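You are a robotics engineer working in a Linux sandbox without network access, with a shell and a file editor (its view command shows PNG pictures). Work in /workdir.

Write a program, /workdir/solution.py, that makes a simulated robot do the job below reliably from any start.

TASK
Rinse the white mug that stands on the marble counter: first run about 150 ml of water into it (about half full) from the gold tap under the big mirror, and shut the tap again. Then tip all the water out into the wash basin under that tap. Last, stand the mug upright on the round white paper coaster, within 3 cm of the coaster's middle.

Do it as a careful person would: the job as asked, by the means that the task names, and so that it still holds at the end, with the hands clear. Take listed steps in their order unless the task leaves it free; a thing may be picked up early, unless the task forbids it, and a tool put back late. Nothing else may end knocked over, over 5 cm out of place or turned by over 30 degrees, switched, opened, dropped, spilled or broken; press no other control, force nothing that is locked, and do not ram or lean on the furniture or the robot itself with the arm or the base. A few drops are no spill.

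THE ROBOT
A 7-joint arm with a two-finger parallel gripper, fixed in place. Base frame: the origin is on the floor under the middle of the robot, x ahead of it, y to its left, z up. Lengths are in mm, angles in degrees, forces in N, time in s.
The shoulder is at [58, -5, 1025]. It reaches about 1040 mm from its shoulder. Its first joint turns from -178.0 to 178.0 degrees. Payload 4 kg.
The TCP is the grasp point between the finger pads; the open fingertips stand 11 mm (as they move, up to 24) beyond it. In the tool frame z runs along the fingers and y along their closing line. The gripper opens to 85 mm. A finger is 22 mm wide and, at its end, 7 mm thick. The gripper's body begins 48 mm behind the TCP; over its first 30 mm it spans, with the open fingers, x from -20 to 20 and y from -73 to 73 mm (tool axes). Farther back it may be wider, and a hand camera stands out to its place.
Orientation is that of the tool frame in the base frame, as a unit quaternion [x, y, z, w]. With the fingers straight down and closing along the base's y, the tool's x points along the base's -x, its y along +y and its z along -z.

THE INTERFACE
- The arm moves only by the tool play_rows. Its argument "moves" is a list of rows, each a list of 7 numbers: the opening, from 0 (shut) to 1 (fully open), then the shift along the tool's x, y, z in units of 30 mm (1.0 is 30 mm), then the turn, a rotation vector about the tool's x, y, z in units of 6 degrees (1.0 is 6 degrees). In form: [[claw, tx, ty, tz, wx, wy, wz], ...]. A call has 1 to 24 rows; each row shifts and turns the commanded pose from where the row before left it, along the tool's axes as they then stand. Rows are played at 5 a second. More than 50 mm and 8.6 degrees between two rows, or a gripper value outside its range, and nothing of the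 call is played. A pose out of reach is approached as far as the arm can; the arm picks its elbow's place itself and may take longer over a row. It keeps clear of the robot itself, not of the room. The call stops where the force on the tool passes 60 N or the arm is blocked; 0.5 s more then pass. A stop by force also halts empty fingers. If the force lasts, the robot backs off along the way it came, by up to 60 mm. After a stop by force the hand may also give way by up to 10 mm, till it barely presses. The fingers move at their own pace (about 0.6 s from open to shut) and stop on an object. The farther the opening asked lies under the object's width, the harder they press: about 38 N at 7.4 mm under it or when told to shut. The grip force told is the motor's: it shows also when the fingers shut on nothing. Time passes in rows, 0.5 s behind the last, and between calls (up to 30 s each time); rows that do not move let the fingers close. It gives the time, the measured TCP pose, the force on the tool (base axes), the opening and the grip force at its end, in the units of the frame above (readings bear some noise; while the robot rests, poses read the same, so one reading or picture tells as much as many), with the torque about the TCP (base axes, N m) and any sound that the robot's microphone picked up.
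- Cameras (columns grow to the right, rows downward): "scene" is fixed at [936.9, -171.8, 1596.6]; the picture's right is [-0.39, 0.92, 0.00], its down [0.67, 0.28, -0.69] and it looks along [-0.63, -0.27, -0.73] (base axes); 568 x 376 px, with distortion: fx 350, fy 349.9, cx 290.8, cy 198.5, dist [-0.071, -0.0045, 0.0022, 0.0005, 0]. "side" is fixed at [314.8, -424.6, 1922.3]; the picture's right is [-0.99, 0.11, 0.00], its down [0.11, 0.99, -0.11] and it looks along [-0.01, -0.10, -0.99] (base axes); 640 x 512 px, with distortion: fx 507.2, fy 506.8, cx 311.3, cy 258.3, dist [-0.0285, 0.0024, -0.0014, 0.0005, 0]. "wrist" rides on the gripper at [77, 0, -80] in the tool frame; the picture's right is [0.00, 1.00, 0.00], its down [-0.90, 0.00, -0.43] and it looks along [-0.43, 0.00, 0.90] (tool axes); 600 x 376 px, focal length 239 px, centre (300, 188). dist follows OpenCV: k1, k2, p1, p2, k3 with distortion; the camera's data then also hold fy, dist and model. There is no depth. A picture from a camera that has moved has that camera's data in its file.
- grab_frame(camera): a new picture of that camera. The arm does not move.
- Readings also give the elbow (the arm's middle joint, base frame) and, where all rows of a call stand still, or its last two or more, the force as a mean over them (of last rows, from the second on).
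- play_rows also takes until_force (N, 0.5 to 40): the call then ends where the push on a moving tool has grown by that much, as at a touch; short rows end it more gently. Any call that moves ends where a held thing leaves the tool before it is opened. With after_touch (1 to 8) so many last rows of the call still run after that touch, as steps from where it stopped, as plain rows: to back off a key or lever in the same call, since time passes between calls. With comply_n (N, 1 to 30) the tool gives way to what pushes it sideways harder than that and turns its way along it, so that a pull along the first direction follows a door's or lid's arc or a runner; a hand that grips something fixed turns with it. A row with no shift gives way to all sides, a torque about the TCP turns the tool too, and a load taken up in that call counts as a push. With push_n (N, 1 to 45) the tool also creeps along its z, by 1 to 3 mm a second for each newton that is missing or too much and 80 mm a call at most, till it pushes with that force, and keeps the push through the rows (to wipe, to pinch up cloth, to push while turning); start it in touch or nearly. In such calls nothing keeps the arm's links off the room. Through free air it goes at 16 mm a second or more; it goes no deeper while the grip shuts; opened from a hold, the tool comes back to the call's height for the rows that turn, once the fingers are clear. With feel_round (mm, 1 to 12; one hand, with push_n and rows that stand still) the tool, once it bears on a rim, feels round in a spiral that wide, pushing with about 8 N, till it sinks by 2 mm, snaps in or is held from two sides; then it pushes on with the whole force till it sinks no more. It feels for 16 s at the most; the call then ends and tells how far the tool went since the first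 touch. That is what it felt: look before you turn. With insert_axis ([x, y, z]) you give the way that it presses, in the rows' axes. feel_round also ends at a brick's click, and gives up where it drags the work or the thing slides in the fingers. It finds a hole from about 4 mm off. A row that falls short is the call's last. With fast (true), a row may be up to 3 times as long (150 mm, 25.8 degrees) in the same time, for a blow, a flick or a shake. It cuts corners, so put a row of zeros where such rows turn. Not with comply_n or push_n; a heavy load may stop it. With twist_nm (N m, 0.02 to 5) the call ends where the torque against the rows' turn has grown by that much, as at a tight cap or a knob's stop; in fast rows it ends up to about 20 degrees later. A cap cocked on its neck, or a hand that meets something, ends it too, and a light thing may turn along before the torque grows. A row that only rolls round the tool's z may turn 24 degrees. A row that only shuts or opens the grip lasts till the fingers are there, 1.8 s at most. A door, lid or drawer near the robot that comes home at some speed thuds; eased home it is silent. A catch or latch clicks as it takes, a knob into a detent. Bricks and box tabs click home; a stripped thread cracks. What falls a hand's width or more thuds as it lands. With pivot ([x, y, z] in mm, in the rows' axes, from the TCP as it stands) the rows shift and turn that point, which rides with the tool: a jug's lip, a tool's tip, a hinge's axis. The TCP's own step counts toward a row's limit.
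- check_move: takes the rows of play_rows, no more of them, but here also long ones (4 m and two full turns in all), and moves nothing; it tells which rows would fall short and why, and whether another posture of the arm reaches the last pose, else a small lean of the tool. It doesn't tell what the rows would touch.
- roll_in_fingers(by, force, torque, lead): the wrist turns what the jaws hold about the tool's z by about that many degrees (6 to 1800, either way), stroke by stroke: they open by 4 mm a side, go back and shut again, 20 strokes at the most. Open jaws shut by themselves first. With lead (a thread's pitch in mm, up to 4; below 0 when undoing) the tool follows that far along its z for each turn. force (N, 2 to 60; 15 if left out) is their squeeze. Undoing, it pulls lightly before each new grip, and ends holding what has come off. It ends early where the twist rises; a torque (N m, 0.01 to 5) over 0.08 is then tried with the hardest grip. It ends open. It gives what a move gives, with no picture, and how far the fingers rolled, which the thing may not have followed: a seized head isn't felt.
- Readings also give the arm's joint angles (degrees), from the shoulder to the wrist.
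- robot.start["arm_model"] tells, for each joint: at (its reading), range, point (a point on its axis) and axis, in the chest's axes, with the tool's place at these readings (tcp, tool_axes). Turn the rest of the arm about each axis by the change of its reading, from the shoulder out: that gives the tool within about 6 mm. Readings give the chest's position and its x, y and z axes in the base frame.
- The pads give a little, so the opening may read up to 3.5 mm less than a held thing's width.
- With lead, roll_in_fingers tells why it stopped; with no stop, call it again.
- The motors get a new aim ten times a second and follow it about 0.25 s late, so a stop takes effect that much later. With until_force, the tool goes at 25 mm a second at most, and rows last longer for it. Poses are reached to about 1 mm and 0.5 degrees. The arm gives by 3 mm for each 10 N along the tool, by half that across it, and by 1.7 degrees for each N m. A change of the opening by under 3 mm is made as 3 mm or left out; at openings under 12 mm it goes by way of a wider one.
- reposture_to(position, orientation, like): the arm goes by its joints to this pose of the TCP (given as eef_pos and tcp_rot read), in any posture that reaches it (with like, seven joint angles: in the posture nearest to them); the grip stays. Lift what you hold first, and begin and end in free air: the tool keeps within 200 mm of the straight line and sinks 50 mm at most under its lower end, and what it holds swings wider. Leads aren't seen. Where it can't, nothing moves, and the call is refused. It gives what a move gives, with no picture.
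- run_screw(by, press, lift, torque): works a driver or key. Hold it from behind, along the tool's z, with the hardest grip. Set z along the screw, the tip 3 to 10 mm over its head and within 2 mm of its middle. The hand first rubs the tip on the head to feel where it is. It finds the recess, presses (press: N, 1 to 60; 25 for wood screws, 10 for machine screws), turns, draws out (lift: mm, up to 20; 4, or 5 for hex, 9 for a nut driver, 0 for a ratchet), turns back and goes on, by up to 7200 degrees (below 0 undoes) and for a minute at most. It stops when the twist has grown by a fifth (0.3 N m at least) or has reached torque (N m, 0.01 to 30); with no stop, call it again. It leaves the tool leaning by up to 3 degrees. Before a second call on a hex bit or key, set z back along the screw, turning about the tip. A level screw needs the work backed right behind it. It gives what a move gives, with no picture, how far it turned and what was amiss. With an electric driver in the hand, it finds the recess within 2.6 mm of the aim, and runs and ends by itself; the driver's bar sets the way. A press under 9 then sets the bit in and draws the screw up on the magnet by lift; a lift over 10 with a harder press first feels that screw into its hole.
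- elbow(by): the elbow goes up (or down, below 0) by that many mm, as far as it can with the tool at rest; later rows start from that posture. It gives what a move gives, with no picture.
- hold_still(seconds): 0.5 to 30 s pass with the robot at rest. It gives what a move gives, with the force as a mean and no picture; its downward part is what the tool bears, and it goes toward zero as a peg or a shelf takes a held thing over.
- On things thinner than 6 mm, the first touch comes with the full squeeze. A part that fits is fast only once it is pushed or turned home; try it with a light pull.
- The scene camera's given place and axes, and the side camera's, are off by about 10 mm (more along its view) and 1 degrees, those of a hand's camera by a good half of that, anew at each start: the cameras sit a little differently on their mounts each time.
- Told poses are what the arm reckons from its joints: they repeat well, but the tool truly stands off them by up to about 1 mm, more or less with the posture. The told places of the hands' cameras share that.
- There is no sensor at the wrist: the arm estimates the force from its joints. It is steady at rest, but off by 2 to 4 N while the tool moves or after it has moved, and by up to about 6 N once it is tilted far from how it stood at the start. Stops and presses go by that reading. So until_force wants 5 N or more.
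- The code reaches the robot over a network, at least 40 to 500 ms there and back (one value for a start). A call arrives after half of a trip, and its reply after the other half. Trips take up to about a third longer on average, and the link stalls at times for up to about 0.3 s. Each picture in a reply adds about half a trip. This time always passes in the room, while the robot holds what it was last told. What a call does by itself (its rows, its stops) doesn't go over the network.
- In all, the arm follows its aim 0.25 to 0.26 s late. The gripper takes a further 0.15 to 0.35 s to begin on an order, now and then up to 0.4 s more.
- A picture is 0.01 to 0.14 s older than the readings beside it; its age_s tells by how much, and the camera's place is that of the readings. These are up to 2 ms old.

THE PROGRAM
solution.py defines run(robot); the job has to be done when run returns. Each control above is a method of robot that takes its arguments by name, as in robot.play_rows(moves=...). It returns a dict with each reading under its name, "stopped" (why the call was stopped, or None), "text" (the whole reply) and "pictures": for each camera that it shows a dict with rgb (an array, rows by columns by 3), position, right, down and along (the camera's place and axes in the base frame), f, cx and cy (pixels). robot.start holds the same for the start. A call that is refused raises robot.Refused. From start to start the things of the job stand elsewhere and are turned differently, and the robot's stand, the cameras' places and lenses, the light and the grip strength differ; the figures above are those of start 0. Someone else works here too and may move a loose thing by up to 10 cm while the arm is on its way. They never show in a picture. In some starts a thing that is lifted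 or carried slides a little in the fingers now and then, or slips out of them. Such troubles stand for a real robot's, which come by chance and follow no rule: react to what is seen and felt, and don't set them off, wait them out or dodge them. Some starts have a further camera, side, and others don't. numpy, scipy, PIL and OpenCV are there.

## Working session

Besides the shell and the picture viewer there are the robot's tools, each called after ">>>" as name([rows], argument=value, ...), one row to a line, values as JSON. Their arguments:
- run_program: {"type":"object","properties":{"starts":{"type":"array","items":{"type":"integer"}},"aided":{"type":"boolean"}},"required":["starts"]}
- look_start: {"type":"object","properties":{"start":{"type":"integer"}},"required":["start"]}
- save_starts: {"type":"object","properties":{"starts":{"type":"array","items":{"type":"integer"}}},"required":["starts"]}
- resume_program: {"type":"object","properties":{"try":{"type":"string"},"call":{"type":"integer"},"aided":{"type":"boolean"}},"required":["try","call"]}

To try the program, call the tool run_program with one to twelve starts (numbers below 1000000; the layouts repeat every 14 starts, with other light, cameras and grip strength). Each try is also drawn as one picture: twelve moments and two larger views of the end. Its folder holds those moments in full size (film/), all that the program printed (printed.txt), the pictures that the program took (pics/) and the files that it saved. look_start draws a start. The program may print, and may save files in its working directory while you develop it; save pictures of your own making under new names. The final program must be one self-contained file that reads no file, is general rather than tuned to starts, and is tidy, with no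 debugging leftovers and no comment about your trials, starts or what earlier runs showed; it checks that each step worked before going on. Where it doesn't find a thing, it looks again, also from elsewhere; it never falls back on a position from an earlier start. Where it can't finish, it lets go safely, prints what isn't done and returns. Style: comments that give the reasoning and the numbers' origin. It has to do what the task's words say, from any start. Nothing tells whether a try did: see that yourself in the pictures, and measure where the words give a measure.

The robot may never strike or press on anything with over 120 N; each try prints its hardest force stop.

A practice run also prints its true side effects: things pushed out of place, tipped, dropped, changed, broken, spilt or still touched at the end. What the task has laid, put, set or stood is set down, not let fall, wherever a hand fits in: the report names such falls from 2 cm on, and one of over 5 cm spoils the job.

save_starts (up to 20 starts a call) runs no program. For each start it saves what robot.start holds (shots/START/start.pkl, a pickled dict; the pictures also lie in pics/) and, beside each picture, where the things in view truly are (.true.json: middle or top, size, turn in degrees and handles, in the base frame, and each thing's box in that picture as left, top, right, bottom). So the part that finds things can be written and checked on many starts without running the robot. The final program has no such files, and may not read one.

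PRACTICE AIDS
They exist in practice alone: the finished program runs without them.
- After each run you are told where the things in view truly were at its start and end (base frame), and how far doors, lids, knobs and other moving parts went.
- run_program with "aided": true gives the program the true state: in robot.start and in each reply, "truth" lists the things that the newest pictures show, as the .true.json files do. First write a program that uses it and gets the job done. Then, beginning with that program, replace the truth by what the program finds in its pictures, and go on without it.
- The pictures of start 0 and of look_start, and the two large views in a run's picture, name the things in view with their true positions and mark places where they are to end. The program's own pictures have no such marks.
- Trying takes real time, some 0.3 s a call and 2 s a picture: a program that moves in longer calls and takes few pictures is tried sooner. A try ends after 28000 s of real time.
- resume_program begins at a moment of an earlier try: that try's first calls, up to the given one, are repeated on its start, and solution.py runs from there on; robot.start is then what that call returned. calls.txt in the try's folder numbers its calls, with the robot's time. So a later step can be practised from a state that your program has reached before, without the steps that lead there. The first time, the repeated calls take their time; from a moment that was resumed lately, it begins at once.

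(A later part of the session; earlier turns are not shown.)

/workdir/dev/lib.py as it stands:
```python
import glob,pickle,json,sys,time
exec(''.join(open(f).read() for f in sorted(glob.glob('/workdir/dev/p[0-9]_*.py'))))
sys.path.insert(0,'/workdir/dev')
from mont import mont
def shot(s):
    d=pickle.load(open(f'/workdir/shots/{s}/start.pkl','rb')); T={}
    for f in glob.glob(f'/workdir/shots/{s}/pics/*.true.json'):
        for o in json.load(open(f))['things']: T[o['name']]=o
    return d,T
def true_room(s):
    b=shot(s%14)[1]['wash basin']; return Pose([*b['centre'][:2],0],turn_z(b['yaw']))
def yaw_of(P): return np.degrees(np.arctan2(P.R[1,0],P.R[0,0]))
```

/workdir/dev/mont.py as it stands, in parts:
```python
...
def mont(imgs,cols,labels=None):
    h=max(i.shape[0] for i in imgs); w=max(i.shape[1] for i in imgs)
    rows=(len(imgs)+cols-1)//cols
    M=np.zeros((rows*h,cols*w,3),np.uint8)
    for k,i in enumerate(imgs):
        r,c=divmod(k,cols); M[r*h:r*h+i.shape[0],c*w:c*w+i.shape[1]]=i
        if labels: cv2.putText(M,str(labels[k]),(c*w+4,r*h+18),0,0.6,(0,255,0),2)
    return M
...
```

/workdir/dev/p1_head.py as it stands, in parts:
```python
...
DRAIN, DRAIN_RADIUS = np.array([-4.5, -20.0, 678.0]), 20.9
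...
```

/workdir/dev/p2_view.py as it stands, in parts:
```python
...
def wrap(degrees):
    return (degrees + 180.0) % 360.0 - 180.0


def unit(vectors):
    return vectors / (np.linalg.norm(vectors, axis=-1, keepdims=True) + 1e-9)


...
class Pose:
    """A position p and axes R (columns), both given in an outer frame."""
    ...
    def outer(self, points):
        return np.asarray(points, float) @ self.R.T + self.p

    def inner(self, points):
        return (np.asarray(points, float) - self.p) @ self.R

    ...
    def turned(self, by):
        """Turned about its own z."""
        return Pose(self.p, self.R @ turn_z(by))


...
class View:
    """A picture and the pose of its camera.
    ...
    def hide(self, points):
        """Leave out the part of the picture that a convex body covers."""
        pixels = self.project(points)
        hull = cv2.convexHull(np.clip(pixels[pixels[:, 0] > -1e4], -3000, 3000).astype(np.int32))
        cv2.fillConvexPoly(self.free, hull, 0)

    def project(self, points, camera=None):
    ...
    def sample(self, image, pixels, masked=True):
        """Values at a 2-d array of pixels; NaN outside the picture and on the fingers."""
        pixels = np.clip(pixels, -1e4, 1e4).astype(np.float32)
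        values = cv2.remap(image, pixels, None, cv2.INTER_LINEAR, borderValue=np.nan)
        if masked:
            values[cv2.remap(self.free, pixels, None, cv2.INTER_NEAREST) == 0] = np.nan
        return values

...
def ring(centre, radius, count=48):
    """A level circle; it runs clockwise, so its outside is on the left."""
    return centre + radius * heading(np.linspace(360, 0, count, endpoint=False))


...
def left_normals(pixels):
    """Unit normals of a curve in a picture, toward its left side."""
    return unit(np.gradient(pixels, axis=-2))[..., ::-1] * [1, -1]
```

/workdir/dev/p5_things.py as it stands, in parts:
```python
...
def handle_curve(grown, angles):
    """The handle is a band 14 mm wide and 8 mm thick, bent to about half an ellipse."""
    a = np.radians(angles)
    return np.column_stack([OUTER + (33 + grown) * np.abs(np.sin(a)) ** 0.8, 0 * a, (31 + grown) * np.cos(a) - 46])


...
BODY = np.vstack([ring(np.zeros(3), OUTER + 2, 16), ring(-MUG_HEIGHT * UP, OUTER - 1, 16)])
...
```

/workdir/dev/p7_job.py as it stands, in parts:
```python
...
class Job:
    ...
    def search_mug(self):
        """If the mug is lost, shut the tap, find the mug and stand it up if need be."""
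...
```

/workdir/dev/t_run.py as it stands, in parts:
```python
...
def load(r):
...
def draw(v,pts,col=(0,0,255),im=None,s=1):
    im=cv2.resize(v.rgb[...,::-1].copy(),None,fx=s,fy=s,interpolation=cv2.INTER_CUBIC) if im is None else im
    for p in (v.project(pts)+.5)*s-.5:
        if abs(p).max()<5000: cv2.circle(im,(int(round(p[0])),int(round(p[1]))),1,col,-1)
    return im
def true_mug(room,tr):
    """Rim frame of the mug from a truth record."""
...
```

```bash
cd /workdir && cat > dev/tr.sh <<'E'
#!/bin/sh
# tr.sh run from to : compact trace
awk -v a=$2 -v b=$3 '$1>=a && $1<=b' runs/$1/trace.txt | sed -E 's/F \[[^]]*\] //; s/ +/ /g; s/\. / /g' | cut -c1-${4:-150}
E
chmod +x dev/tr.sh; dev/tr.sh 015_start0 50 90; echo; grep -E "find_body|turn_to|plan hand|!|DROP|elbow" runs/015_start9/trace.txt runs/015_start4/trace.txt -h | cut -c1-170
```

```text
51.7 elbow 0 [-315.6 -222.8 940.7] az160 w 85.1 0.2 q [-66, 28, -14, 113, 96, -18, -67] 
53.5 play_ 5 [-274.4 -180.9 1055.3] az160 w 85.1 0.1 q [-59, 18, 7, 100, 125, -40, -98] 
53.5 TRUE #7 mug [-358.9 -151.6 914.5] h2 tilt 0
53.5 find_mug #7 [-358 -151.6 915 ] 
53.5 find_handle #7 3.000 
55.4 play_ 4 [-283.1 -181.5 968.6] az158 w 85.1 0.0 q [-65, 25, -4, 108, 109, -27, -80] 
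55.4 TRUE #8 mug [-358.9 -151.6 914.5] h2 tilt 0
55.4 find_mug #8 [-357.8 -151.2 915 ] 
57.2 play_ 3 [-308.8 -171.7 940.5] az158 w 85.1 0.1 q [-64, 30, -6, 106, 104, -23, -75] 
57.2 TRUE #9 mug [-358.9 -151.6 914.5] h2 tilt 0
57.2 find_mug #9 [-357.9 -151.4 915 ] 
61.1 play_ 8 [-355.6 -153 890 ] az158 w 85.1 0.0 q [-62, 40, -10, 100, 95, -18, -67] 
61.1 TRUE #10 mug [-358.9 -151.6 914.5] h2 tilt 0
61.1 find_held_rim #10 [-357.1 -151.6 915.5] 
63.3 play_ 1 [-355.1 -152.5 890.5] az158 w 77.6 37.9 q [-62, 40, -10, 100, 95, -18, -67] 
65.0 play_ 5 [-355.1 -151.7 916.3] az158 w 78.4 37.9 q [-60, 37, -6, 100, 103, -21, -76] 
65.0 held-nominal (f,s,u) [-0.2 0 0.5] w 78.4
65.0 > take 
65.0 held-nominal (f,s,u) [-0.2 0 0.5] w 78.4
70.5 play_ 24 [ 97.9 -30.2 797.5] az160 w 78.4 37.7 q [-106, 56, 7, 84, 118, -61, -47] 
70.5 > see_held 
70.5 TRUE #11 mug [ 88.6 -27.1 796.5] h4 tilt 1
70.5 find_held_rim #11 [ 89.3 -26.7 795.3] 
70.5 held-nominal (f,s,u) [ 6.3 -0.4 -26.2] w 78.4
70.5 > park 
73.8 play_ 11 [ -46.4 -124.3 801.7] az160 w 78.4 37.9 q [-98, 47, -2, 110, 101, -43, -32] 
73.8 > set_down [ -55 -120 775.] 160.000
75.1 play_ 3 [ -46.5 -124.2 802 ] az160 w 78.4 38.0 q [-98, 47, -2, 110, 101, -43, -32] 
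75.1 > see_held 
75.1 TRUE #12 mug [ -55.8 -120.5 800.5] h4 tilt 1
75.1 find_held_rim #12 [ -55 -120.8 799.8] 
75.1 held-nominal (f,s,u) [ 6.2 -0.3 -26.2] w 78.4
76.8 play_ 3 [ -46.8 -124 788.2] az160 w 78.4 37.7 q [-98, 49, -2, 110, 99, -43, -30] 
78.5 play_ 2 [ -46.4 -123.1 776 ] az160 w 78.4 37.7 q [-98, 51, -2, 110, 98, -42, -28] stopped in row 2: the force on the tool changed by as much as w
79.8 play_ 1 [ -46.4 -123.7 776 ] az160 w 85.1 0.0 q [-98, 51, -2, 110, 98, -42, -28] 
82.0 play_ 7 [ 26.8 -151.3 853.6] az160 w 85.1 0.0 q [-104, 39, 4, 112, 112, -53, -37] 
82.0 find_water #12 0.000 
82.0 > take 
82.0 > inspect 
83.5 play_ 4 [ 27.7 -150.5 915.8] az160 w 85.1 0.0 q [-103, 32, 7, 110, 118, -58, -47] 
83.5 TRUE #13 mug [ -55.7 -119.9 774.5] h5 tilt 0
83.5 find_mug #13 [ -54.3 -119.5 775 ] 
83.5 find_handle #13 3.000 
85.5 play_ 4 [ 20.4 -150.1 828.8] az158 w 85.1 0.0 q [-105, 42, 2, 114, 106, -49, -32] 
85.5 TRUE #14 mug [ -55.7 -119.9 774.5] h5 tilt 0
85.5 find_mug #14 [ -54.6 -119.5 775 ] 
87.2 play_ 3 [ -6.1 -139.5 800.1] az158 w 85.1 0.1 q [-102, 46, 0, 114, 100, -45, -28] 
87.2 TRUE #15 mug [ -55.7 -119.9 774.5] h5 tilt 0
87.2 find_mug #15 [ -54.5 -119.2 775 ] 

32.3 DROP edge
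88.4    find_body #11 [-46.7 -35.8 724.2] az-22 votes 0.88 ERR [ 2.8 -0.4  1.5] axis 3 handle 117
88.4    turn_to_handle #11 [-46.7 -35.8 724.2] az-22  ERR [ 2.8 -0.4  1.5] axis 3 handle 4
88.4    plan hand [-67.7 -27.7 727. ] az151 dip 48 rest z [0. 0. 1.] x [-0.3 -0.9  0. ]
102.7    find_body #12 [-47.2 -35.2 723.5] az-22 votes 0.92 ERR [ 2.1 -0.2  1.1] axis 2 handle 117
102.7    turn_to_handle #12 [-47.2 -35.2 723.5] az-22  ERR [ 2.1 -0.2  1.1] axis 2 handle 2
102.7    plan hand [-68.1 -27.1 726.4] az155 dip 48 rest z [0. 0. 1.] x [-0.3 -0.9  0. ]
121.4    find_body #13 [-47.1 -34.6 721.5] az-22 votes 0.93 ERR [ 2.2  0.4 -0.3] axis 2 handle 117
121.4    turn_to_handle #13 [-47.1 -34.6 721.5] az-22  ERR [ 2.2  0.4 -0.3] axis 2 handle 1
121.4    plan hand [-68.  -26.5 724.7] az155 dip 48 rest z [0. 0. 1.] x [-0.3 -0.9  0. ]
146.7 elbow 0 [ -54.8 -136.4  761.4] az-176 F [-2.3, 0.5, 0.9] w 85.1 0.0 q [-74, 57, 13, 83, -60, 55, -175]  
148.8 ! move_mug a pose was out of reach
148.8 ! stand_up a pose was out of reach
148.8 ! search_mug a pose was out of reach
149.7 elbow 0 [   6.9 -133.4  851.7] az-176 F [-0.9, 1.7, 0.4] w 85.1 0.1 q [-73, 50, 26, 83, -60, 71, -175]  
176.3    find_body #17 [-131.2 -216.5  719.6] az-107 votes 0.81 ERR [ 0.7 -0.1  0.5] axis 2 handle 117
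176.3    turn_to_handle #17 [-131.2 -216.5  719.6] az-107  ERR [ 0.7 -0.1  0.5] axis 2 handle 1
176.3    plan hand [-111.4 -151.   726.2] az-8 dip 87 rest z [1. 0. 0.] x [ 0.   0.9 -0.4]
184.0    find_body #18 [-131.  -216.7  719.6] az-107 votes 0.80 ERR [ 0.5 -0.2  0.6] axis 2 handle 117
184.0    turn_to_handle #18 [-131.  -216.7  719.6] az-107  ERR [ 0.5 -0.2  0.6] axis 2 handle 0
184.0    plan hand [-111.7 -151.   726.3] az-6 dip 87 rest z [1. 0. 0.] x [ 0.   0.9 -0.4]
201.3 elbow 0 [ -40.6 -130.6  764.9] az93 F [-2.2, 0.7, -2.8] w 75.6 26.6 q [-72, 54, -15, 77, 20, 47, 51]  
225.1    find_body #22 [  30.3 -129.5  724.6] az1 votes 0.82 ERR [2.1 0.8 2.9] axis 2 handle 117
225.1    turn_to_handle #22 [  30.3 -129.5  724.6] az1  ERR [2.1 0.8 2.9] axis 2 handle 3
225.1    plan hand [   6.9 -130.3  728.6] az171 dip 59 rest z [0. 0. 1.] x [-0.3 -0.9  0. ]
239.1    find_body #23 [  29.9 -129.3  722.2] az1 votes 0.85 ERR [1.7 0.8 0.6] axis 1 handle 117
239.1    turn_to_handle #23 [  29.9 -129.3  722.2] az1  ERR [1.7 0.8 0.6] axis 1 handle 1
239.1    plan hand [   6.5 -129.9  726.2] az176 dip 59 rest z [0. 0. 1.] x [-0.3 -0.9  0. ]
278.9    plan hand [ -58.4 -119.7  754.5] az10 dip 90 rest z [0. 0. 1.] x [ 1.  -0.2  0. ]
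295.6    plan hand [ -56.9 -118.3  754.5] az10 dip 90 rest z [0. 0. 1.] x [ 1.  -0.2  0. ]
343.2 DROP pour
381.3    find_body #34 [  74.3 -171.   724.8] az-16 votes 0.79 ERR [ 2.7 -1.   1.9] axis 3 handle 117
381.3    turn_to_handle #34 [  74.3 -171.   724.8] az-16  ERR [ 2.7 -1.   1.9] axis 3 handle 3
381.3    plan hand [   8.3 -151.7  726.1] az-16 dip 86 rest z [1. 0. 0.] x [ 0.  -0.9 -0.4]
396.6    find_body #35 [  73.2 -170.9  722.4] az-17 votes 0.75 ERR [ 1.7 -0.7  0.6] axis 2 handle 117
396.6    turn_to_handle #35 [  73.2 -170.9  722.4] az-17  ERR [ 1.7 -0.7  0.6] axis 2 handle 1
396.6    plan hand [   7.4 -151.1  725.2] az-65 dip 86 rest z [1. 0. 0.] x [ 0.  -0.9 -0.4]
434.0    find_body #39 [  28.  -132.5  724.9] az-1 votes 0.82 ERR [ 3.2 -1.5  2.3] axis 3 handle 117
434.0    turn_to_handle #39 [  28.  -132.5  724.9] az-1  ERR [ 3.2 -1.5  2.3] axis 3 handle 3
434.0    plan hand [   5.5 -132.   727.7] az179 dip 49 rest z [0. 0. 1.] x [ 0.9 -0.5  0. ]
445.9    find_body #40 [  27.5 -130.1  721.8] az-1 votes 0.89 ERR [2.7 0.3 0.1] axis 2 handle 117
445.9    turn_to_handle #40 [  27.5 -130.1  721.8] az-1  ERR [2.7 0.3 0.1] axis 2 handle 3
445.9    plan hand [   5.1 -129.9  725. ] az179 dip 48 rest z [0. 0. 1.] x [ 0.9 -0.5  0. ]
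464.2 elbow 0 [ -59.1 -121.8  792.9] az30 F [-2.2, 0.5, -3.9] w 78.5 29.3 q [-38, 66, 14, 61, 32, 70, -120]  
499.7 DROP edge
537.2    find_body #48 [-187.4 -106.7  776.1] az174 votes 1.15 ERR [0.5 0.6 1.6] axis 1 handle 169
570.6 elbow 0 [-185.5 -108.1  751. ] az160 F [-2.9, 0.2, 1.2] w 77.9 30.9 q [-77, 61, -14, 88, 96, -22, -48]  
32.9 DROP pour
40.2 elbow 0 [-390.9 -203.5 1100.1] az160 F [-1.1, 1.1, -1.7] w 85.2 0.1 q [-57, 38, -25, 62, -1, 40, 24]  
44.1 elbow 0 [-391.3 -203.9 1056.5] az160 F [-0.9, 0.2, -2.0] w 85.2 0.1 q [-52, 38, -14, 68, -15, 34, 34]  
66.0 elbow 0 [ -57.4 -130.7  826.8] az160 F [-0.7, 1.0, -4.3] w 78.5 25.5 q [-93, 48, -17, 101, -72, 29, 128]  
95.6    find_body #12 [ -99.6 -153.9  780. ] az-171 votes 1.26 ERR [ 0.2 -0.8  5.6] axis 1 handle 79
121.1 ! inspect the mug's handle was not found
121.1 ! take the mug's handle was not found
133.4 ! inspect the mug's handle was not found
133.4 ! take the mug's handle was not found
146.1 ! inspect the mug's handle was not found
146.1 ! take the mug's handle was not found
158.8 ! inspect the mug's handle was not found
158.8 ! take the mug's handle was not found
```

```bash
cd /workdir && dev/tr.sh 015_start0 90 102; echo; dev/tr.sh 015_start9 88 152 | grep -v TRUE; grep -E "^[0-9.]+ (play_|repos)" runs/015_start9/trace.txt | awk '$1>152' | sed -E 's/F \[[^]]*\] //; s/ +/ /g; s/\. / /g' | grep -E "w 7[0-9]" | cut -c1-120 | head -40
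```

```text
91.3 play_ 8 [ -52.5 -120.8 750 ] az158 w 85.1 0.1 q [-98, 54, -3, 111, 90, -41, -22] 
91.3 TRUE #16 mug [ -55.7 -119.9 774.5] h5 tilt 0
91.3 find_held_rim #16 [ -54.2 -119.9 775.6] 
93.5 play_ 1 [ -52.5 -120.7 750.5] az158 w 77.1 37.7 q [-98, 54, -3, 111, 90, -41, -22] 
95.2 play_ 5 [ -53.1 -120.8 776.3] az158 w 78.1 37.6 q [-98, 50, -3, 112, 94, -40, -26] 
95.2 held-nominal (f,s,u) [-0.6 -0.7 0.5] w 78.1
97.3 play_ 12 [ 60.2 -137.2 790.3] az159 w 0.0 30.0 q [-108, 49, 4, 109, 109, -52, -29] stopped in row 5: the held thing left the tool; the commanded 
99.1 play_ 1 [ 60.2 -137 790.5] az159 w 85.1 0.1 q [-108, 49, 4, 109, 109, -52, -29] 
99.1 > park 
101.8 play_ 10 [ 60.5 -200.1 1099.7] az159 w 85.1 0.1 q [-104, 12, 13, 100, 132, -79, -70] 

88.4 repos 0 [-210.2 -199.6 1099.5] az80 w 85.1 0.0 q [-38, 35, -3, 54, -153, -79, 114] 
88.4 find_body #11 [-46.7 -35.8 724.2] az-22 votes 0.88 ERR [ 2.8 -0.4 1.5] axis 3 handle 117
88.4 > stand_up [-46.7 -35.8 724.2] az-22 [<<run_path>.View object at 0x7f05581976b0>, <<run_path>.View object at 0x7f054768d550>, <<run_path>.View ob
88.4 turn_to_handle #11 [-46.7 -35.8 724.2] az-22 ERR [ 2.8 -0.4 1.5] axis 3 handle 4
88.4 > move_mug [-46.7 -35.8 724.2] az-22 <function Job.stand_up.<locals>.see at 0x7f05478c9c60>
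88.4 > plan_move [-46.7 -35.8 724.2] az-22
88.4 plan hand [-67.7 -27.7 727 ] az151 dip 48 rest z [0 0 1.] x [-0.3 -0.9 0 ]
100.3 repos 0 [ -55 -199.9 1100.1] az151 w 85.1 0.0 q [-75, 12, 3, 98, -43, 49, 82] 
102.7 play_ 9 [ 8.8 -69.3 823.7] az151 w 85.1 0.0 q [-93, 49, -8, 94, -65, 32, 125] 
102.7 find_body #12 [-47.2 -35.2 723.5] az-22 votes 0.92 ERR [ 2.1 -0.2 1.1] axis 2 handle 117
102.7 turn_to_handle #12 [-47.2 -35.2 723.5] az-22 ERR [ 2.1 -0.2 1.1] axis 2 handle 2
102.7 > plan_move [-47.2 -35.2 723.5] az-22
102.7 plan hand [-68.1 -27.1 726.4] az155 dip 48 rest z [0 0 1.] x [-0.3 -0.9 0 ]
107.2 play_ 3 [ 9.3 -110.7 823.5] az151 w 85.1 0.0 q [-96, 46, -13, 102, -71, 28, 133] 
109.6 play_ 9 [ 9.3 -200.3 1100.2] az151 w 85.1 0.1 q [-84, 11, 3, 99, -45, 55, 66] 
118.8 repos 0 [ -55.5 -199.7 1099.8] az156 w 85.1 0.0 q [-76, 14, 4, 96, -45, 53, -98] 
121.4 play_ 10 [ 10.1 -64.1 822.8] az156 w 85.1 0.1 q [-92, 50, -4, 90, -64, 38, -60] 
121.4 find_body #13 [-47.1 -34.6 721.5] az-22 votes 0.93 ERR [ 2.2 0.4 -0.3] axis 2 handle 117
121.4 turn_to_handle #13 [-47.1 -34.6 721.5] az-22 ERR [ 2.2 0.4 -0.3] axis 2 handle 1
121.4 > plan_move [-47.1 -34.6 721.5] az-22
121.4 plan hand [-68 -26.5 724.7] az155 dip 48 rest z [0 0 1.] x [-0.3 -0.9 0 ]
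125.5 play_ 5 [-31.8 -44 768.4] az155 w 85.1 0.1 q [-88, 58, -6, 85, -67, 34, -57] 
128.6 play_ 6 [-68.7 -26.9 724.6] az155 w 85.1 0.1 q [-85, 65, -7, 78, -69, 31, -58] 
130.4 play_ 1 [-67.8 -26.5 725.3] az155 w 78.8 30.8 q [-85, 65, -7, 79, -69, 31, -57] 
136.3 play_ 24 [ -55.5 -135.8 879.8] az-176 w 78.8 30.5 q [-50, 60, 65, 81, -84, 94, -175] 
137.2 play_ 11 [ -54.7 -136.8 880 ] az-176 w 78.8 30.4 q [-48, 62, 70, 82, -87, 97, -175] 
143.1 play_ 17 [ -55.5 -136.5 761.7] az-176 w 78.8 30.0 q [-50, 72, 63, 84, -94, 90, -167] stopped in row 14: the force on the tool changed by as much
144.2 play_ 1 [ -55.6 -136.4 762 ] az-176 w 85.1 0.0 q [-50, 72, 63, 84, -94, 90, -167] 
146.7 elbow 0 [ -54.8 -136.4 761.4] az-176 w 85.1 0.0 q [-74, 57, 13, 83, -60, 55, -175] 
148.8 play_ 7 [ 6.9 -133.3 851.9] az-176 w 85.1 0.0 q [-73, 50, 26, 83, -60, 71, -175] 
148.8 ! move_mug a pose was out of reach
148.8 ! stand_up a pose was out of reach
148.8 ! search_mug a pose was out of reach
148.8 > search_mug 
149.7 elbow 0 [ 6.9 -133.4 851.7] az-176 w 85.1 0.1 q [-73, 50, 26, 83, -60, 71, -175] 
193.2 play_ 1 [-111.8 -151.2 726.5] az-5 w 77.2 30.6 q [-56, 62, 2, 64, 1, 55, -49] 
198.6 play_ 24 [ -48.1 -133.3 822 ] az92 w 75.6 26.3 q [-75, 50, -22, 75, 23, 54, 48] 
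200.1 play_ 4 [ -41 -130.7 765.2] az92 w 75.6 26.9 q [-75, 55, -21, 77, 26, 48, 46] 
202.7 play_ 4 [ -40.5 -130.3 737.2] az93 w 75.6 26.6 q [-72, 57, -14, 78, 20, 44, 50] 
204.2 play_ 2 [ -41.3 -130.3 727.8] az91 w 75.6 25.4 q [-72, 58, -14, 78, 21, 42, 50] stopped in row 2: the force on the
247.4 play_ 1 [ 7.2 -130.4 726.5] az176 w 79.2 30.6 q [-88, 58, -5, 87, -44, 39, 123] 
252.9 play_ 24 [ -54.7 -135.6 878.7] az-158 w 78.8 30.7 q [-79, 59, 15, 63, -57, 88, -4] 
255.9 play_ 12 [ -49.4 -119.6 791.3] az-170 w 78.8 30.8 q [-81, 68, 17, 71, -73, 82, -40] 
257.4 play_ 4 [ -49.3 -119.9 763.4] az-170 w 78.8 30.8 q [-82, 70, 17, 70, -74, 81, -39] 
258.9 play_ 2 [ -49.7 -119.8 754.6] az-170 w 78.8 30.8 q [-82, 71, 16, 70, -74, 81, -38] stopped in row 2: the force on 
304.4 play_ 1 [ -56.9 -118 754.8] az10 w 78.8 31.1 q [-63, 59, 3, 66, -3, 55, -104] 
309.8 play_ 24 [ -54.9 -119.9 794.5] az110 w 78.5 29.7 q [-74, 57, -20, 65, 19, 61, -17] 
311.3 play_ 4 [ -54.7 -119.6 766.6] az110 w 78.5 29.0 q [-73, 59, -19, 66, 19, 58, -17] 
312.9 play_ 2 [ -54.4 -118.9 755.5] az110 w 78.5 28.8 q [-73, 60, -18, 66, 19, 56, -17] stopped in row 2: the force on t
341.6 play_ 1 [ -51.3 -122.4 750.9] az158 w 78.8 30.8 q [-90, 57, -10, 100, 91, -31, -34] 
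343.2 play_ 5 [ -51.4 -121.9 775.8] az158 w 78.8 30.7 q [-89, 54, -9, 100, 95, -32, -39] 
344.7 play_ 4 [ -57.2 -130.6 825.8] az160 w 78.8 30.9 q [-87, 48, -7, 101, 102, -35, -49] 
347.6 play_ 10 [ -57.2 -130.4 825.5] az160 w 78.8 30.9 q [-85, 48, -3, 102, 98, -39, -104] 
405.9 play_ 1 [ 6.8 -151.4 724.8] az-61 w 77.2 29.9 q [-69, 58, 0, 76, 1, 50, 52] 
410.2 play_ 18 [ -41 -128.4 764.5] az-90 w 77.2 31.0 q [-68, 59, -4, 63, 2, 62, 65] 
411.6 play_ 4 [ -41.4 -129.3 736.4] az-89 w 77.2 30.9 q [-68, 61, -4, 64, 2, 59, 65] 
413.2 play_ 2 [ -41.6 -129.1 725.2] az-87 w 77.2 30.7 q [-68, 62, -4, 64, 2, 58, 65] stopped in row 2: the force on the 
455.9 play_ 1 [ 5.6 -129.2 727.2] az-180 w 79.2 30.7 q [-93, 63, -4, 84, -55, 50, -46] 
461.4 play_ 24 [ -59.7 -121.9 792.6] az30 w 78.5 28.9 q [-29, 70, 38, 61, 10, 66, -107] 
462.4 play_ 2 [ -59.2 -121.9 792.9] az30 w 78.5 28.6 q [-29, 70, 38, 61, 10, 66, -107] 
465.6 play_ 4 [ -58.5 -122.3 764.8] az30 w 78.5 28.6 q [-38, 69, 15, 61, 32, 68, -122] 
467.0 play_ 2 [ -59.2 -122.3 758.9] az30 w 78.5 28.4 q [-38, 69, 15, 61, 32, 68, -122] stopped in row 2: the force on th
468.1 play_ 2 [ -59.4 -121.8 758.8] az30 w 78.5 28.3 q [-38, 69, 15, 60, 31, 68, -122] stopped in row 2: the force on th
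469.4 play_ 2 [ -59.6 -121.5 758.5] az30 w 78.5 28.8 q [-38, 70, 16, 60, 31, 68, -121] stopped in row 2: the force on th
498.0 play_ 1 [ -50.4 -117.9 751.1] az161 w 78.5 30.7 q [-90, 58, -9, 97, 98, -34, -38] 
499.7 play_ 5 [ -50.2 -117.8 776.4] az161 w 78.5 30.8 q [-89, 54, -8, 98, 100, -35, -42] 
502.9 play_ 13 [-219.8 -111.1 916 ] az160 w 77.6 27.9 q [-66, 44, 0, 85, 116, -34, -85] 
569.5 play_ 1 [-185.5 -108.1 751 ] az160 w 77.9 31.0 q [-81, 62, -20, 88, 101, -18, -50] 
572.3 play_ 5 [-185.8 -108 775.7] az160 w 77.9 30.9 q [-76, 58, -12, 89, 99, -24, -54] 
574.3 play_ 7 [ -53 -121.1 775.6] az160 w 77.9 31.0 q [-90, 54, -11, 99, 100, -32, -42] 
575.6 play_ 3 [ -53.2 -121.1 775.6] az160 w 77.9 30.8 q [-90, 54, -11, 99, 100, -32, -42] 
577.1 play_ 3 [ -53.7 -120.9 762.2] az160 w 77.9 30.6 q [-91, 56, -12, 98, 98, -31, -39] 
578.7 play_ 2 [ -53.6 -120.5 751.1] az160 w 77.9 30.6 q [-91, 58, -12, 98, 97, -31, -37] stopped in row 2: the force on 
```

```bash
cd /workdir/dev && cat > t_h.py <<'E'
from t_run import *
import os,re,warnings; warnings.simplefilter('ignore')
if not os.path.exists('/tmp/hd.pkl') or len(sys.argv)>1:
    runs=sorted(os.path.basename(r) for r in glob.glob('../runs/0*') if os.path.exists(r+'/fit.pkl'))
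    D=[]
    for r in runs:
        room,V=load(r); tr=open(f'../runs/{r}/trace.txt').read()
        seen=set()
        def add(kind,ids):
            ids=[i for i in ids]; t=[V[i].truth['mug'] for i in ids if 'mug' in V[i].truth]
            if not t: return
            M=true_mug(room,t[-1]); key=(kind,tuple((M.p/5).round()),tuple((V[ids[0]].camera.p/10).round()))
            if key in seen: return
            seen.add(key)
            for i in ids: V[i].rgb=None
            D.append((kind,r,ids,[V[i] for i in ids],M))
        for m in re.findall(r'find_handle #(\d+)',tr): add('hover',[int(m)])
        for m in re.findall(r'> search_mug[^\n]*\n(?:(?!> search_mug)[^\n]*\n){8,60}?[^\n]*find_body #(\d+) \[',tr): add('far',range(int(m)-3,int(m)+1))
    pickle.dump([(k,r,ids,[dict(v.__dict__,camera=(v.camera.p,v.camera.R),tool=None) for v in vs],(M.p,M.R)) for k,r,ids,vs,M in D],open('/tmp/hd.pkl','wb'))
def mk(d):
    v=View.__new__(View); v.__dict__.update(d); v.camera=Pose(*d['camera']); return v
D=[(k,r,ids,[mk(d) for d in vs],Pose(*M)) for k,r,ids,vs,M in pickle.load(open('/tmp/hd.pkl','rb'))]
def votes(views,mug,side=13,w=(1,1,0),dark=0.0,face=-2,top=20):
    az=np.arange(0,360,3.); t=np.linspace(top,180-top,21)
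    curves=np.array([mug.turned(a).outer(handle_curve(0,t)) for a in az]); outw=np.array([mug.turned(a).outer(handle_curve(1,t)) for a in az])-curves
    total=0; n=0
    for view in views:
        view=copy.deepcopy(view); view.hide(mug.outer(BODY)); view.hide(ring(DRAIN,36))
        px=view.project(curves); across=left_normals(px)*side*view.focal/view.camera.inner(curves)[...,2:]
        L,G,R=(view.sample(view.warmth,px+s*across) for s in (1,0,-1)); l,g,r=(view.sample(view.light,px+s*across) for s in (1,0,-1))
        G=np.where((unit(outw)*unit(view.camera.p-curves)).sum(-1)>face,G,np.nan)
        ref=np.nanmedian(G,0)-G-dark*np.maximum(np.nanmedian(g,0)-g,0)
        def sidev(W,li): return np.maximum(np.clip((W-G)/0.06,-1,1),np.clip((g-li)/0.2,-1,1)*(ref>0.03))
        v=(w[0]*np.clip((np.fmin(L,R)-G)/0.06,-1,1)+w[1]*np.clip(ref/0.12,-1,1)+w[2]*np.fmin(sidev(L,l),sidev(R,r)))/sum(w)
        total=total+np.nansum(v,1); n=n+np.isfinite(v).sum(1)
    s=total/np.maximum(n,6*len(views))
    return az,sum(np.roll(s,k) for k in range(-2,3))/5
if __name__=='__main__':
  print(len(D),sum(d[0]=='far' for d in D))
  for kw in [{},dict(face=-0.2),dict(face=0.1),dict(face=-0.2,w=(0,1,1)),dict(face=-0.2,w=(0,1,1),dark=.15),dict(face=-0.2,w=(0,1,2)),dict(face=-0.2,w=(1,1,1),side=15),dict(face=-0.2,w=(0,1,1),side=11),dict(face=-0.2,w=(0,1,0),dark=.15)]:
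    out=''
    for kind in ('hover','far'):
        E=[];N=[]
        for k,r,ids,vs,M in D:
            if k!=kind: continue
            az,s=votes(vs,M,**kw); j=np.argmax(s); near=np.abs(wrap(az))<=30
            E.append((abs(wrap(az[j])),s[near].max(),s[~near].max())); N.append(r[1:]+':%d'%ids[-1])
        E=np.array(E); mg=E[:,1]-E[:,2]
        out+=' | %s bad %d/%d err90 %.0f true %s false %s worst %s'%(kind,(E[:,0]>12).sum(),len(E),np.percentile(E[:,0],90),np.percentile(E[:,1],[0,10]).round(2),np.percentile(E[:,2],[90,100]).round(2),[(N[i],round(float(mg[i]),2)) for i in np.argsort(mg)[:2]])
    print(kw,out)
E
python3 t_h.py new
```

```text
61 5
{}  | hover bad 2/56 err90 3 true [0.4  0.54] false [0.48 0.55] worst [('15_start9:49', -0.04), ('15_start9:24', -0.03)] | far bad 0/5 err90 3 true [0.53 0.55] false [0.42 0.51] worst [('15_start9:48', 0.31), ('15_start9:34', 0.35)]
{'face': -0.2}  | hover bad 1/56 err90 9 true [0.42 0.58] false [0.49 0.52] worst [('15_start9:49', -0.03), ('15_start9:24', 0.06)] | far bad 1/5 err90 53 true [0.08 0.2 ] false [0.43 0.51] worst [('15_start9:34', -0.16), ('15_start9:11', 0.07)]
{'face': 0.1}  | hover bad 1/56 err90 9 true [0.4  0.69] false [0.48 0.58] worst [('15_start9:49', -0.01), ('13_start3:17', 0.18)] | far bad 3/5 err90 76 true [0.08 0.1 ] false [0.46 0.56] worst [('15_start9:11', -0.24), ('15_start9:34', -0.19)]
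{'face': -0.2, 'w': (0, 1, 1)}  | hover bad 1/56 err90 3 true [0.64 0.71] false [0.56 0.62] worst [('13_start3:17', 0.11), ('13_start13:14', 0.16)] | far bad 2/5 err90 33 true [0.32 0.36] false [0.5  0.59] worst [('15_start9:34', -0.04), ('15_start9:11', 0.05)]
{'face': -0.2, 'w': (0, 1, 1), 'dark': 0.15}  | hover bad 1/56 err90 3 true [0.6 0.7] false [0.56 0.62] worst [('13_start3:17', 0.1), ('13_start13:14', 0.15)] | far bad 2/5 err90 33 true [0.2  0.27] false [0.46 0.56] worst [('15_start9:34', -0.06), ('15_start9:11', 0.07)]
{'face': -0.2, 'w': (0, 1, 2)}  | hover bad 1/56 err90 3 true [0.59 0.66] false [0.56 0.6 ] worst [('13_start3:17', 0.1), ('13_start13:14', 0.11)] | far bad 2/5 err90 33 true [0.35 0.38] false [0.52 0.6 ] worst [('15_start9:34', -0.02), ('15_start9:11', 0.03)]
{'face': -0.2, 'w': (1, 1, 1), 'side': 15}  | hover bad 1/56 err90 8 true [0.49 0.64] false [0.53 0.63] worst [('13_start13:14', 0.09), ('15_start4:15', 0.11)] | far bad 1/5 err90 53 true [0.26 0.32] false [0.5  0.58] worst [('15_start9:34', -0.05), ('15_start9:11', 0.03)]
{'face': -0.2, 'w': (0, 1, 1), 'side': 11}  | hover bad 1/56 err90 3 true [0.56 0.63] false [0.53 0.57] worst [('13_start3:17', 0.09), ('15_start9:49', 0.1)] | far bad 2/5 err90 33 true [0.31 0.35] false [0.5  0.59] worst [('15_start9:34', -0.04), ('15_start9:11', 0.06)]
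{'face': -0.2, 'w': (0, 1, 0), 'dark': 0.15}  | hover bad 2/56 err90 3 true [0.62 0.83] false [0.75 0.9 ] worst [('13_start4:38', -0.03), ('13_start6:28', -0.0)] | far bad 2/5 err90 31 true [0.1  0.17] false [0.57 0.61] worst [('15_start9:34', -0.06), ('15_start9:17', 0.09)]
```

```bash
cd /workdir/dev && cat > t_x.py <<'E'
from t_h import *
ims=[];labs=[]
for name in ('015_start9:49','015_start9:24','013_start3:17','013_start13:14','015_start4:15','014_start8:10'):
    r,i=name.split(':'); room,V=load(r); v=V[int(i)]; M=true_mug(room,v.truth['mug'])
    az,s=votes([v],M); near=np.abs(wrap(az))<=30; f=az[~near][np.argmax(s[~near])]
    H=handle_curve(0,np.linspace(20,160,21))
    im=draw(v,M.outer(H),(0,255,0),s=3); draw(v,M.turned(f).outer(H),(0,0,255),im,3)
    c=(v.project(M.outer([0,0,-47]))*3).astype(int); im=cv2.copyMakeBorder(im,300,300,300,300,cv2.BORDER_CONSTANT); h=210
    ims.append(im[c[1]+300-h:c[1]+300+h,c[0]+300-h:c[0]+300+h]); labs.append('%s %.2f %.2f'%(name,s[near].max(),s[~near].max()))
cv2.imwrite('../view/a.png',mont(ims,3,labs))
E
python3 t_x.py
```

```text
(no output)
```

View /workdir/view/a.png

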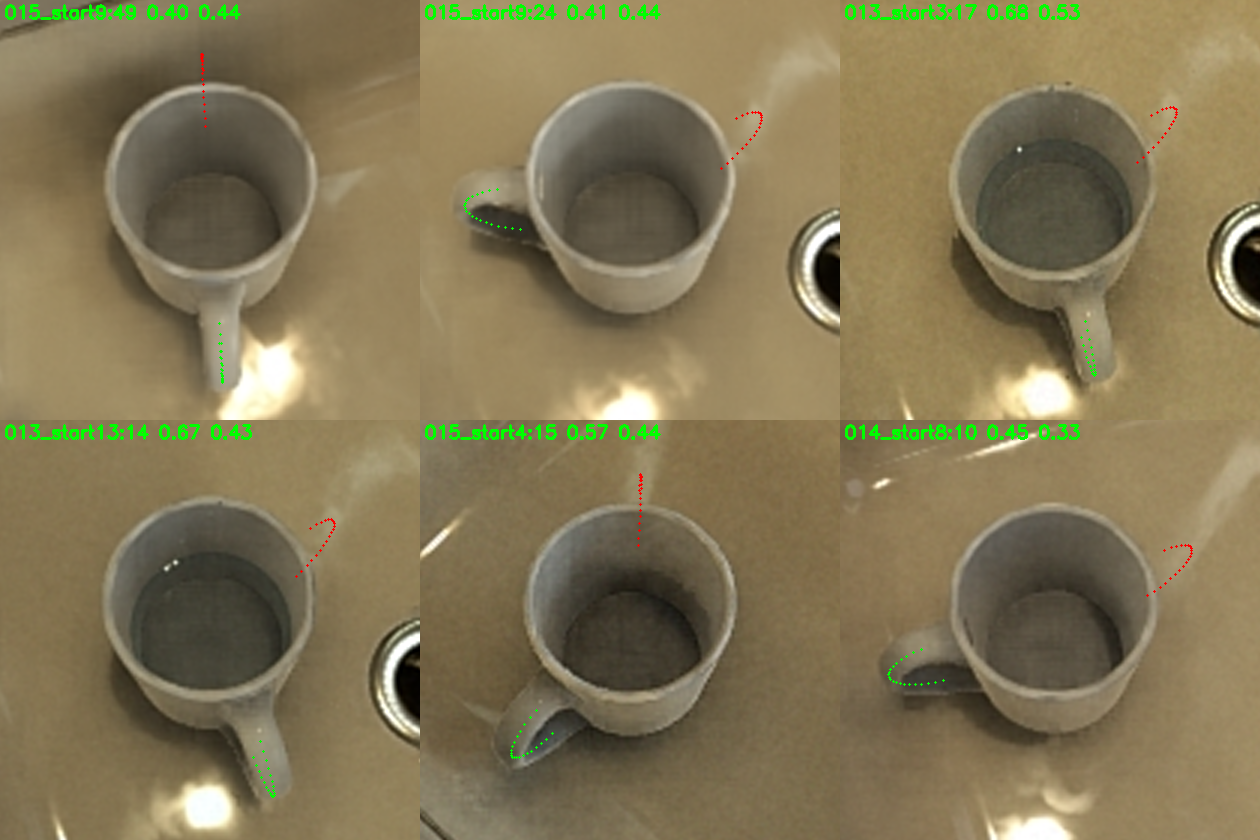

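```bash
cd /workdir/dev && python3 - <<'E'
s=open('t_h.py').read()
a=s.index("        for m in re.findall(r'> search_mug"); b=s.index("    pickle.dump(")
s=s[:a]+"""        last=-9
        for m in map(int,re.findall(r'find_body #(\\d+) \\[',tr)):
            if m>last+1: add('far',range(m-3,m+1))
            last=m
        if r.startswith('014_start0'): add('far',[9,10])
        if r.startswith('014_start4'): add('far',[9,10]); add('far',[17,18]); add('far',[16,19])
"""+s[b:]
a=s.index('def votes(')
s=s[:a]+'''def votes(views,mug,full=0.2,we=1.0,efull=0.1,top=20,mode=0,grown=0,ww=1.5):
    az=np.arange(0,360,3.); t=np.linspace(top,180-top,21)
    curves=np.array([mug.turned(a).outer(handle_curve(grown,t)) for a in az])
    total=0; n=0
    for view in views:
        view=copy.deepcopy(view); view.hide(mug.outer(BODY)); view.hide(ring(DRAIN,36))
        px=view.project(curves); nrm=left_normals(px); scale=view.focal/view.camera.inner(curves)[...,2:]
        G=view.sample(view.warmth,px); ref=np.clip((np.nanmedian(G,0)-G)/full,-1,1)
        E=sum(w*np.hypot(*np.gradient(im)) for w,im in ((1,view.light),(ww,view.warmth))).astype(np.float32)
        e=[np.nanmax([view.sample(E,px+s*d*nrm*scale) for d in (4,6,8,10,12)],0) for s in (1,-1)]
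        sharp=np.minimum(np.fmin(*e)/efull,1) if mode%2==0 else (np.minimum(e[0]/efull,1)+np.minimum(np.nan_to_num(e[1])/efull,1))/2
        v=(ref+we*sharp)/(1+we) if mode<2 else ref*(sharp*we+1-we)
        total=total+np.nansum(v,1); n=n+np.isfinite(v).sum(1)
    s=total/np.maximum(n,9*len(views))
    return az,sum(np.roll(s,k) for k in range(-2,3))/5
if __name__=='__main__':
  print(len(D),sum(d[0]=='far' for d in D))
  for kw in [dict(we=0),dict(we=0,full=.3),{},dict(efull=.06),dict(mode=1),dict(mode=2),dict(mode=2,efull=.06),dict(mode=2,efull=.06,full=.14),dict(mode=2,efull=.06,grown=2),dict(mode=2,efull=.06,ww=3),dict(mode=2,efull=.04)]:
    out=''
    for kind in ('hover','far'):
        E=[];N=[]
        for k,r,ids,vs,M in D:
            if k!=kind: continue
            az,s=votes(vs,M,**kw); j=np.argmax(s); near=np.abs(wrap(az))<=40
            E.append((abs(wrap(az[j])),s[near].max(),s[~near].max())); N.append(r[1:].replace('start','')+':%d'%ids[-1])
        E=np.array(E); mg=E[:,2]/E[:,1]
        out+=' | %s bad %d/%d err %.0f true %s false %s %s'%(kind,(E[:,0]>12).sum(),len(E),np.percentile(E[:,0],95),np.percentile(E[:,1],[0,10]).round(2),np.percentile(E[:,2],[90,100]).round(2),' '.join('%s %.2f'%(N[i],mg[i]) for i in np.argsort(-mg)[:2]))
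    print(kw,out)
'''
open('t_h.py','w').write(s)
E
python3 t_h.py new
```

```text
67 11
{'we': 0}  | hover bad 0/56 err 3 true [0.54 0.61] false [0.46 0.57] 13_4:38 0.74 13_2:5 0.73 | far bad 0/11 err 3 true [0.33 0.39] false [0.38 0.4 ] 14_4:19 0.72 15_9:22 0.54
{'we': 0, 'full': 0.3}  | hover bad 1/56 err 3 true [0.36 0.41] false [0.31 0.38] 13_2:5 0.73 13_4:38 0.70 | far bad 0/11 err 3 true [0.22 0.26] false [0.27 0.29] 14_4:19 0.64 15_9:22 0.56
{}  | hover bad 0/56 err 3 true [0.63 0.68] false [0.43 0.52] 13_5:5 0.83 13_11:14 0.64 | far bad 0/11 err 6 true [0.62 0.63] false [0.48 0.49] 14_4:10 0.73 15_9:34 0.67
{'efull': 0.06}  | hover bad 0/56 err 3 true [0.69 0.74] false [0.53 0.65] 13_5:5 0.82 13_11:14 0.74 | far bad 0/11 err 3 true [0.66 0.69] false [0.59 0.61] 14_4:10 0.79 15_9:34 0.72
{'mode': 1}  | hover bad 0/56 err 3 true [0.68 0.72] false [0.5 0.6] 13_5:5 0.88 13_2:5 0.72 | far bad 0/11 err 3 true [0.64 0.66] false [0.54 0.55] 14_4:10 0.77 15_9:34 0.72
{'mode': 2}  | hover bad 0/56 err 3 true [0.42 0.48] false [0.21 0.31] 13_5:5 0.60 13_11:14 0.46 | far bad 0/11 err 3 true [0.32 0.36] false [0.27 0.3 ] 15_9:34 0.53 15_9:22 0.52
{'mode': 2, 'efull': 0.06}  | hover bad 0/56 err 3 true [0.48 0.55] false [0.31 0.46] 13_11:14 0.61 13_5:5 0.60 | far bad 0/11 err 3 true [0.33 0.39] false [0.31 0.31] 15_9:34 0.52 15_9:22 0.51
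{'mode': 2, 'efull': 0.06, 'full': 0.14}  | hover bad 0/56 err 3 true [0.68 0.73] false [0.44 0.57] 13_11:14 0.66 13_5:5 0.60 | far bad 0/11 err 3 true [0.47 0.54] false [0.37 0.45] 15_9:34 0.52 15_9:48 0.50
{'mode': 2, 'efull': 0.06, 'grown': 2}  | hover bad 0/56 err 3 true [0.44 0.51] false [0.3  0.43] 13_5:5 0.65 13_11:14 0.60 | far bad 0/11 err 6 true [0.31 0.35] false [0.32 0.34] 14_4:19 0.64 14_4:18 0.57
{'mode': 2, 'efull': 0.06, 'ww': 3}  | hover bad 0/56 err 3 true [0.51 0.58] false [0.39 0.55] 13_11:14 0.68 13_5:5 0.61 | far bad 0/11 err 3 true [0.33 0.39] false [0.32 0.34] 15_9:22 0.52 15_9:34 0.52
{'mode': 2, 'efull': 0.04}  | hover bad 0/56 err 3 true [0.51 0.59] false [0.39 0.54] 13_11:14 0.68 13_5:5 0.62 | far bad 0/11 err 3 true [0.33 0.39] false [0.32 0.37] 15_9:22 0.52 15_9:34 0.51
```

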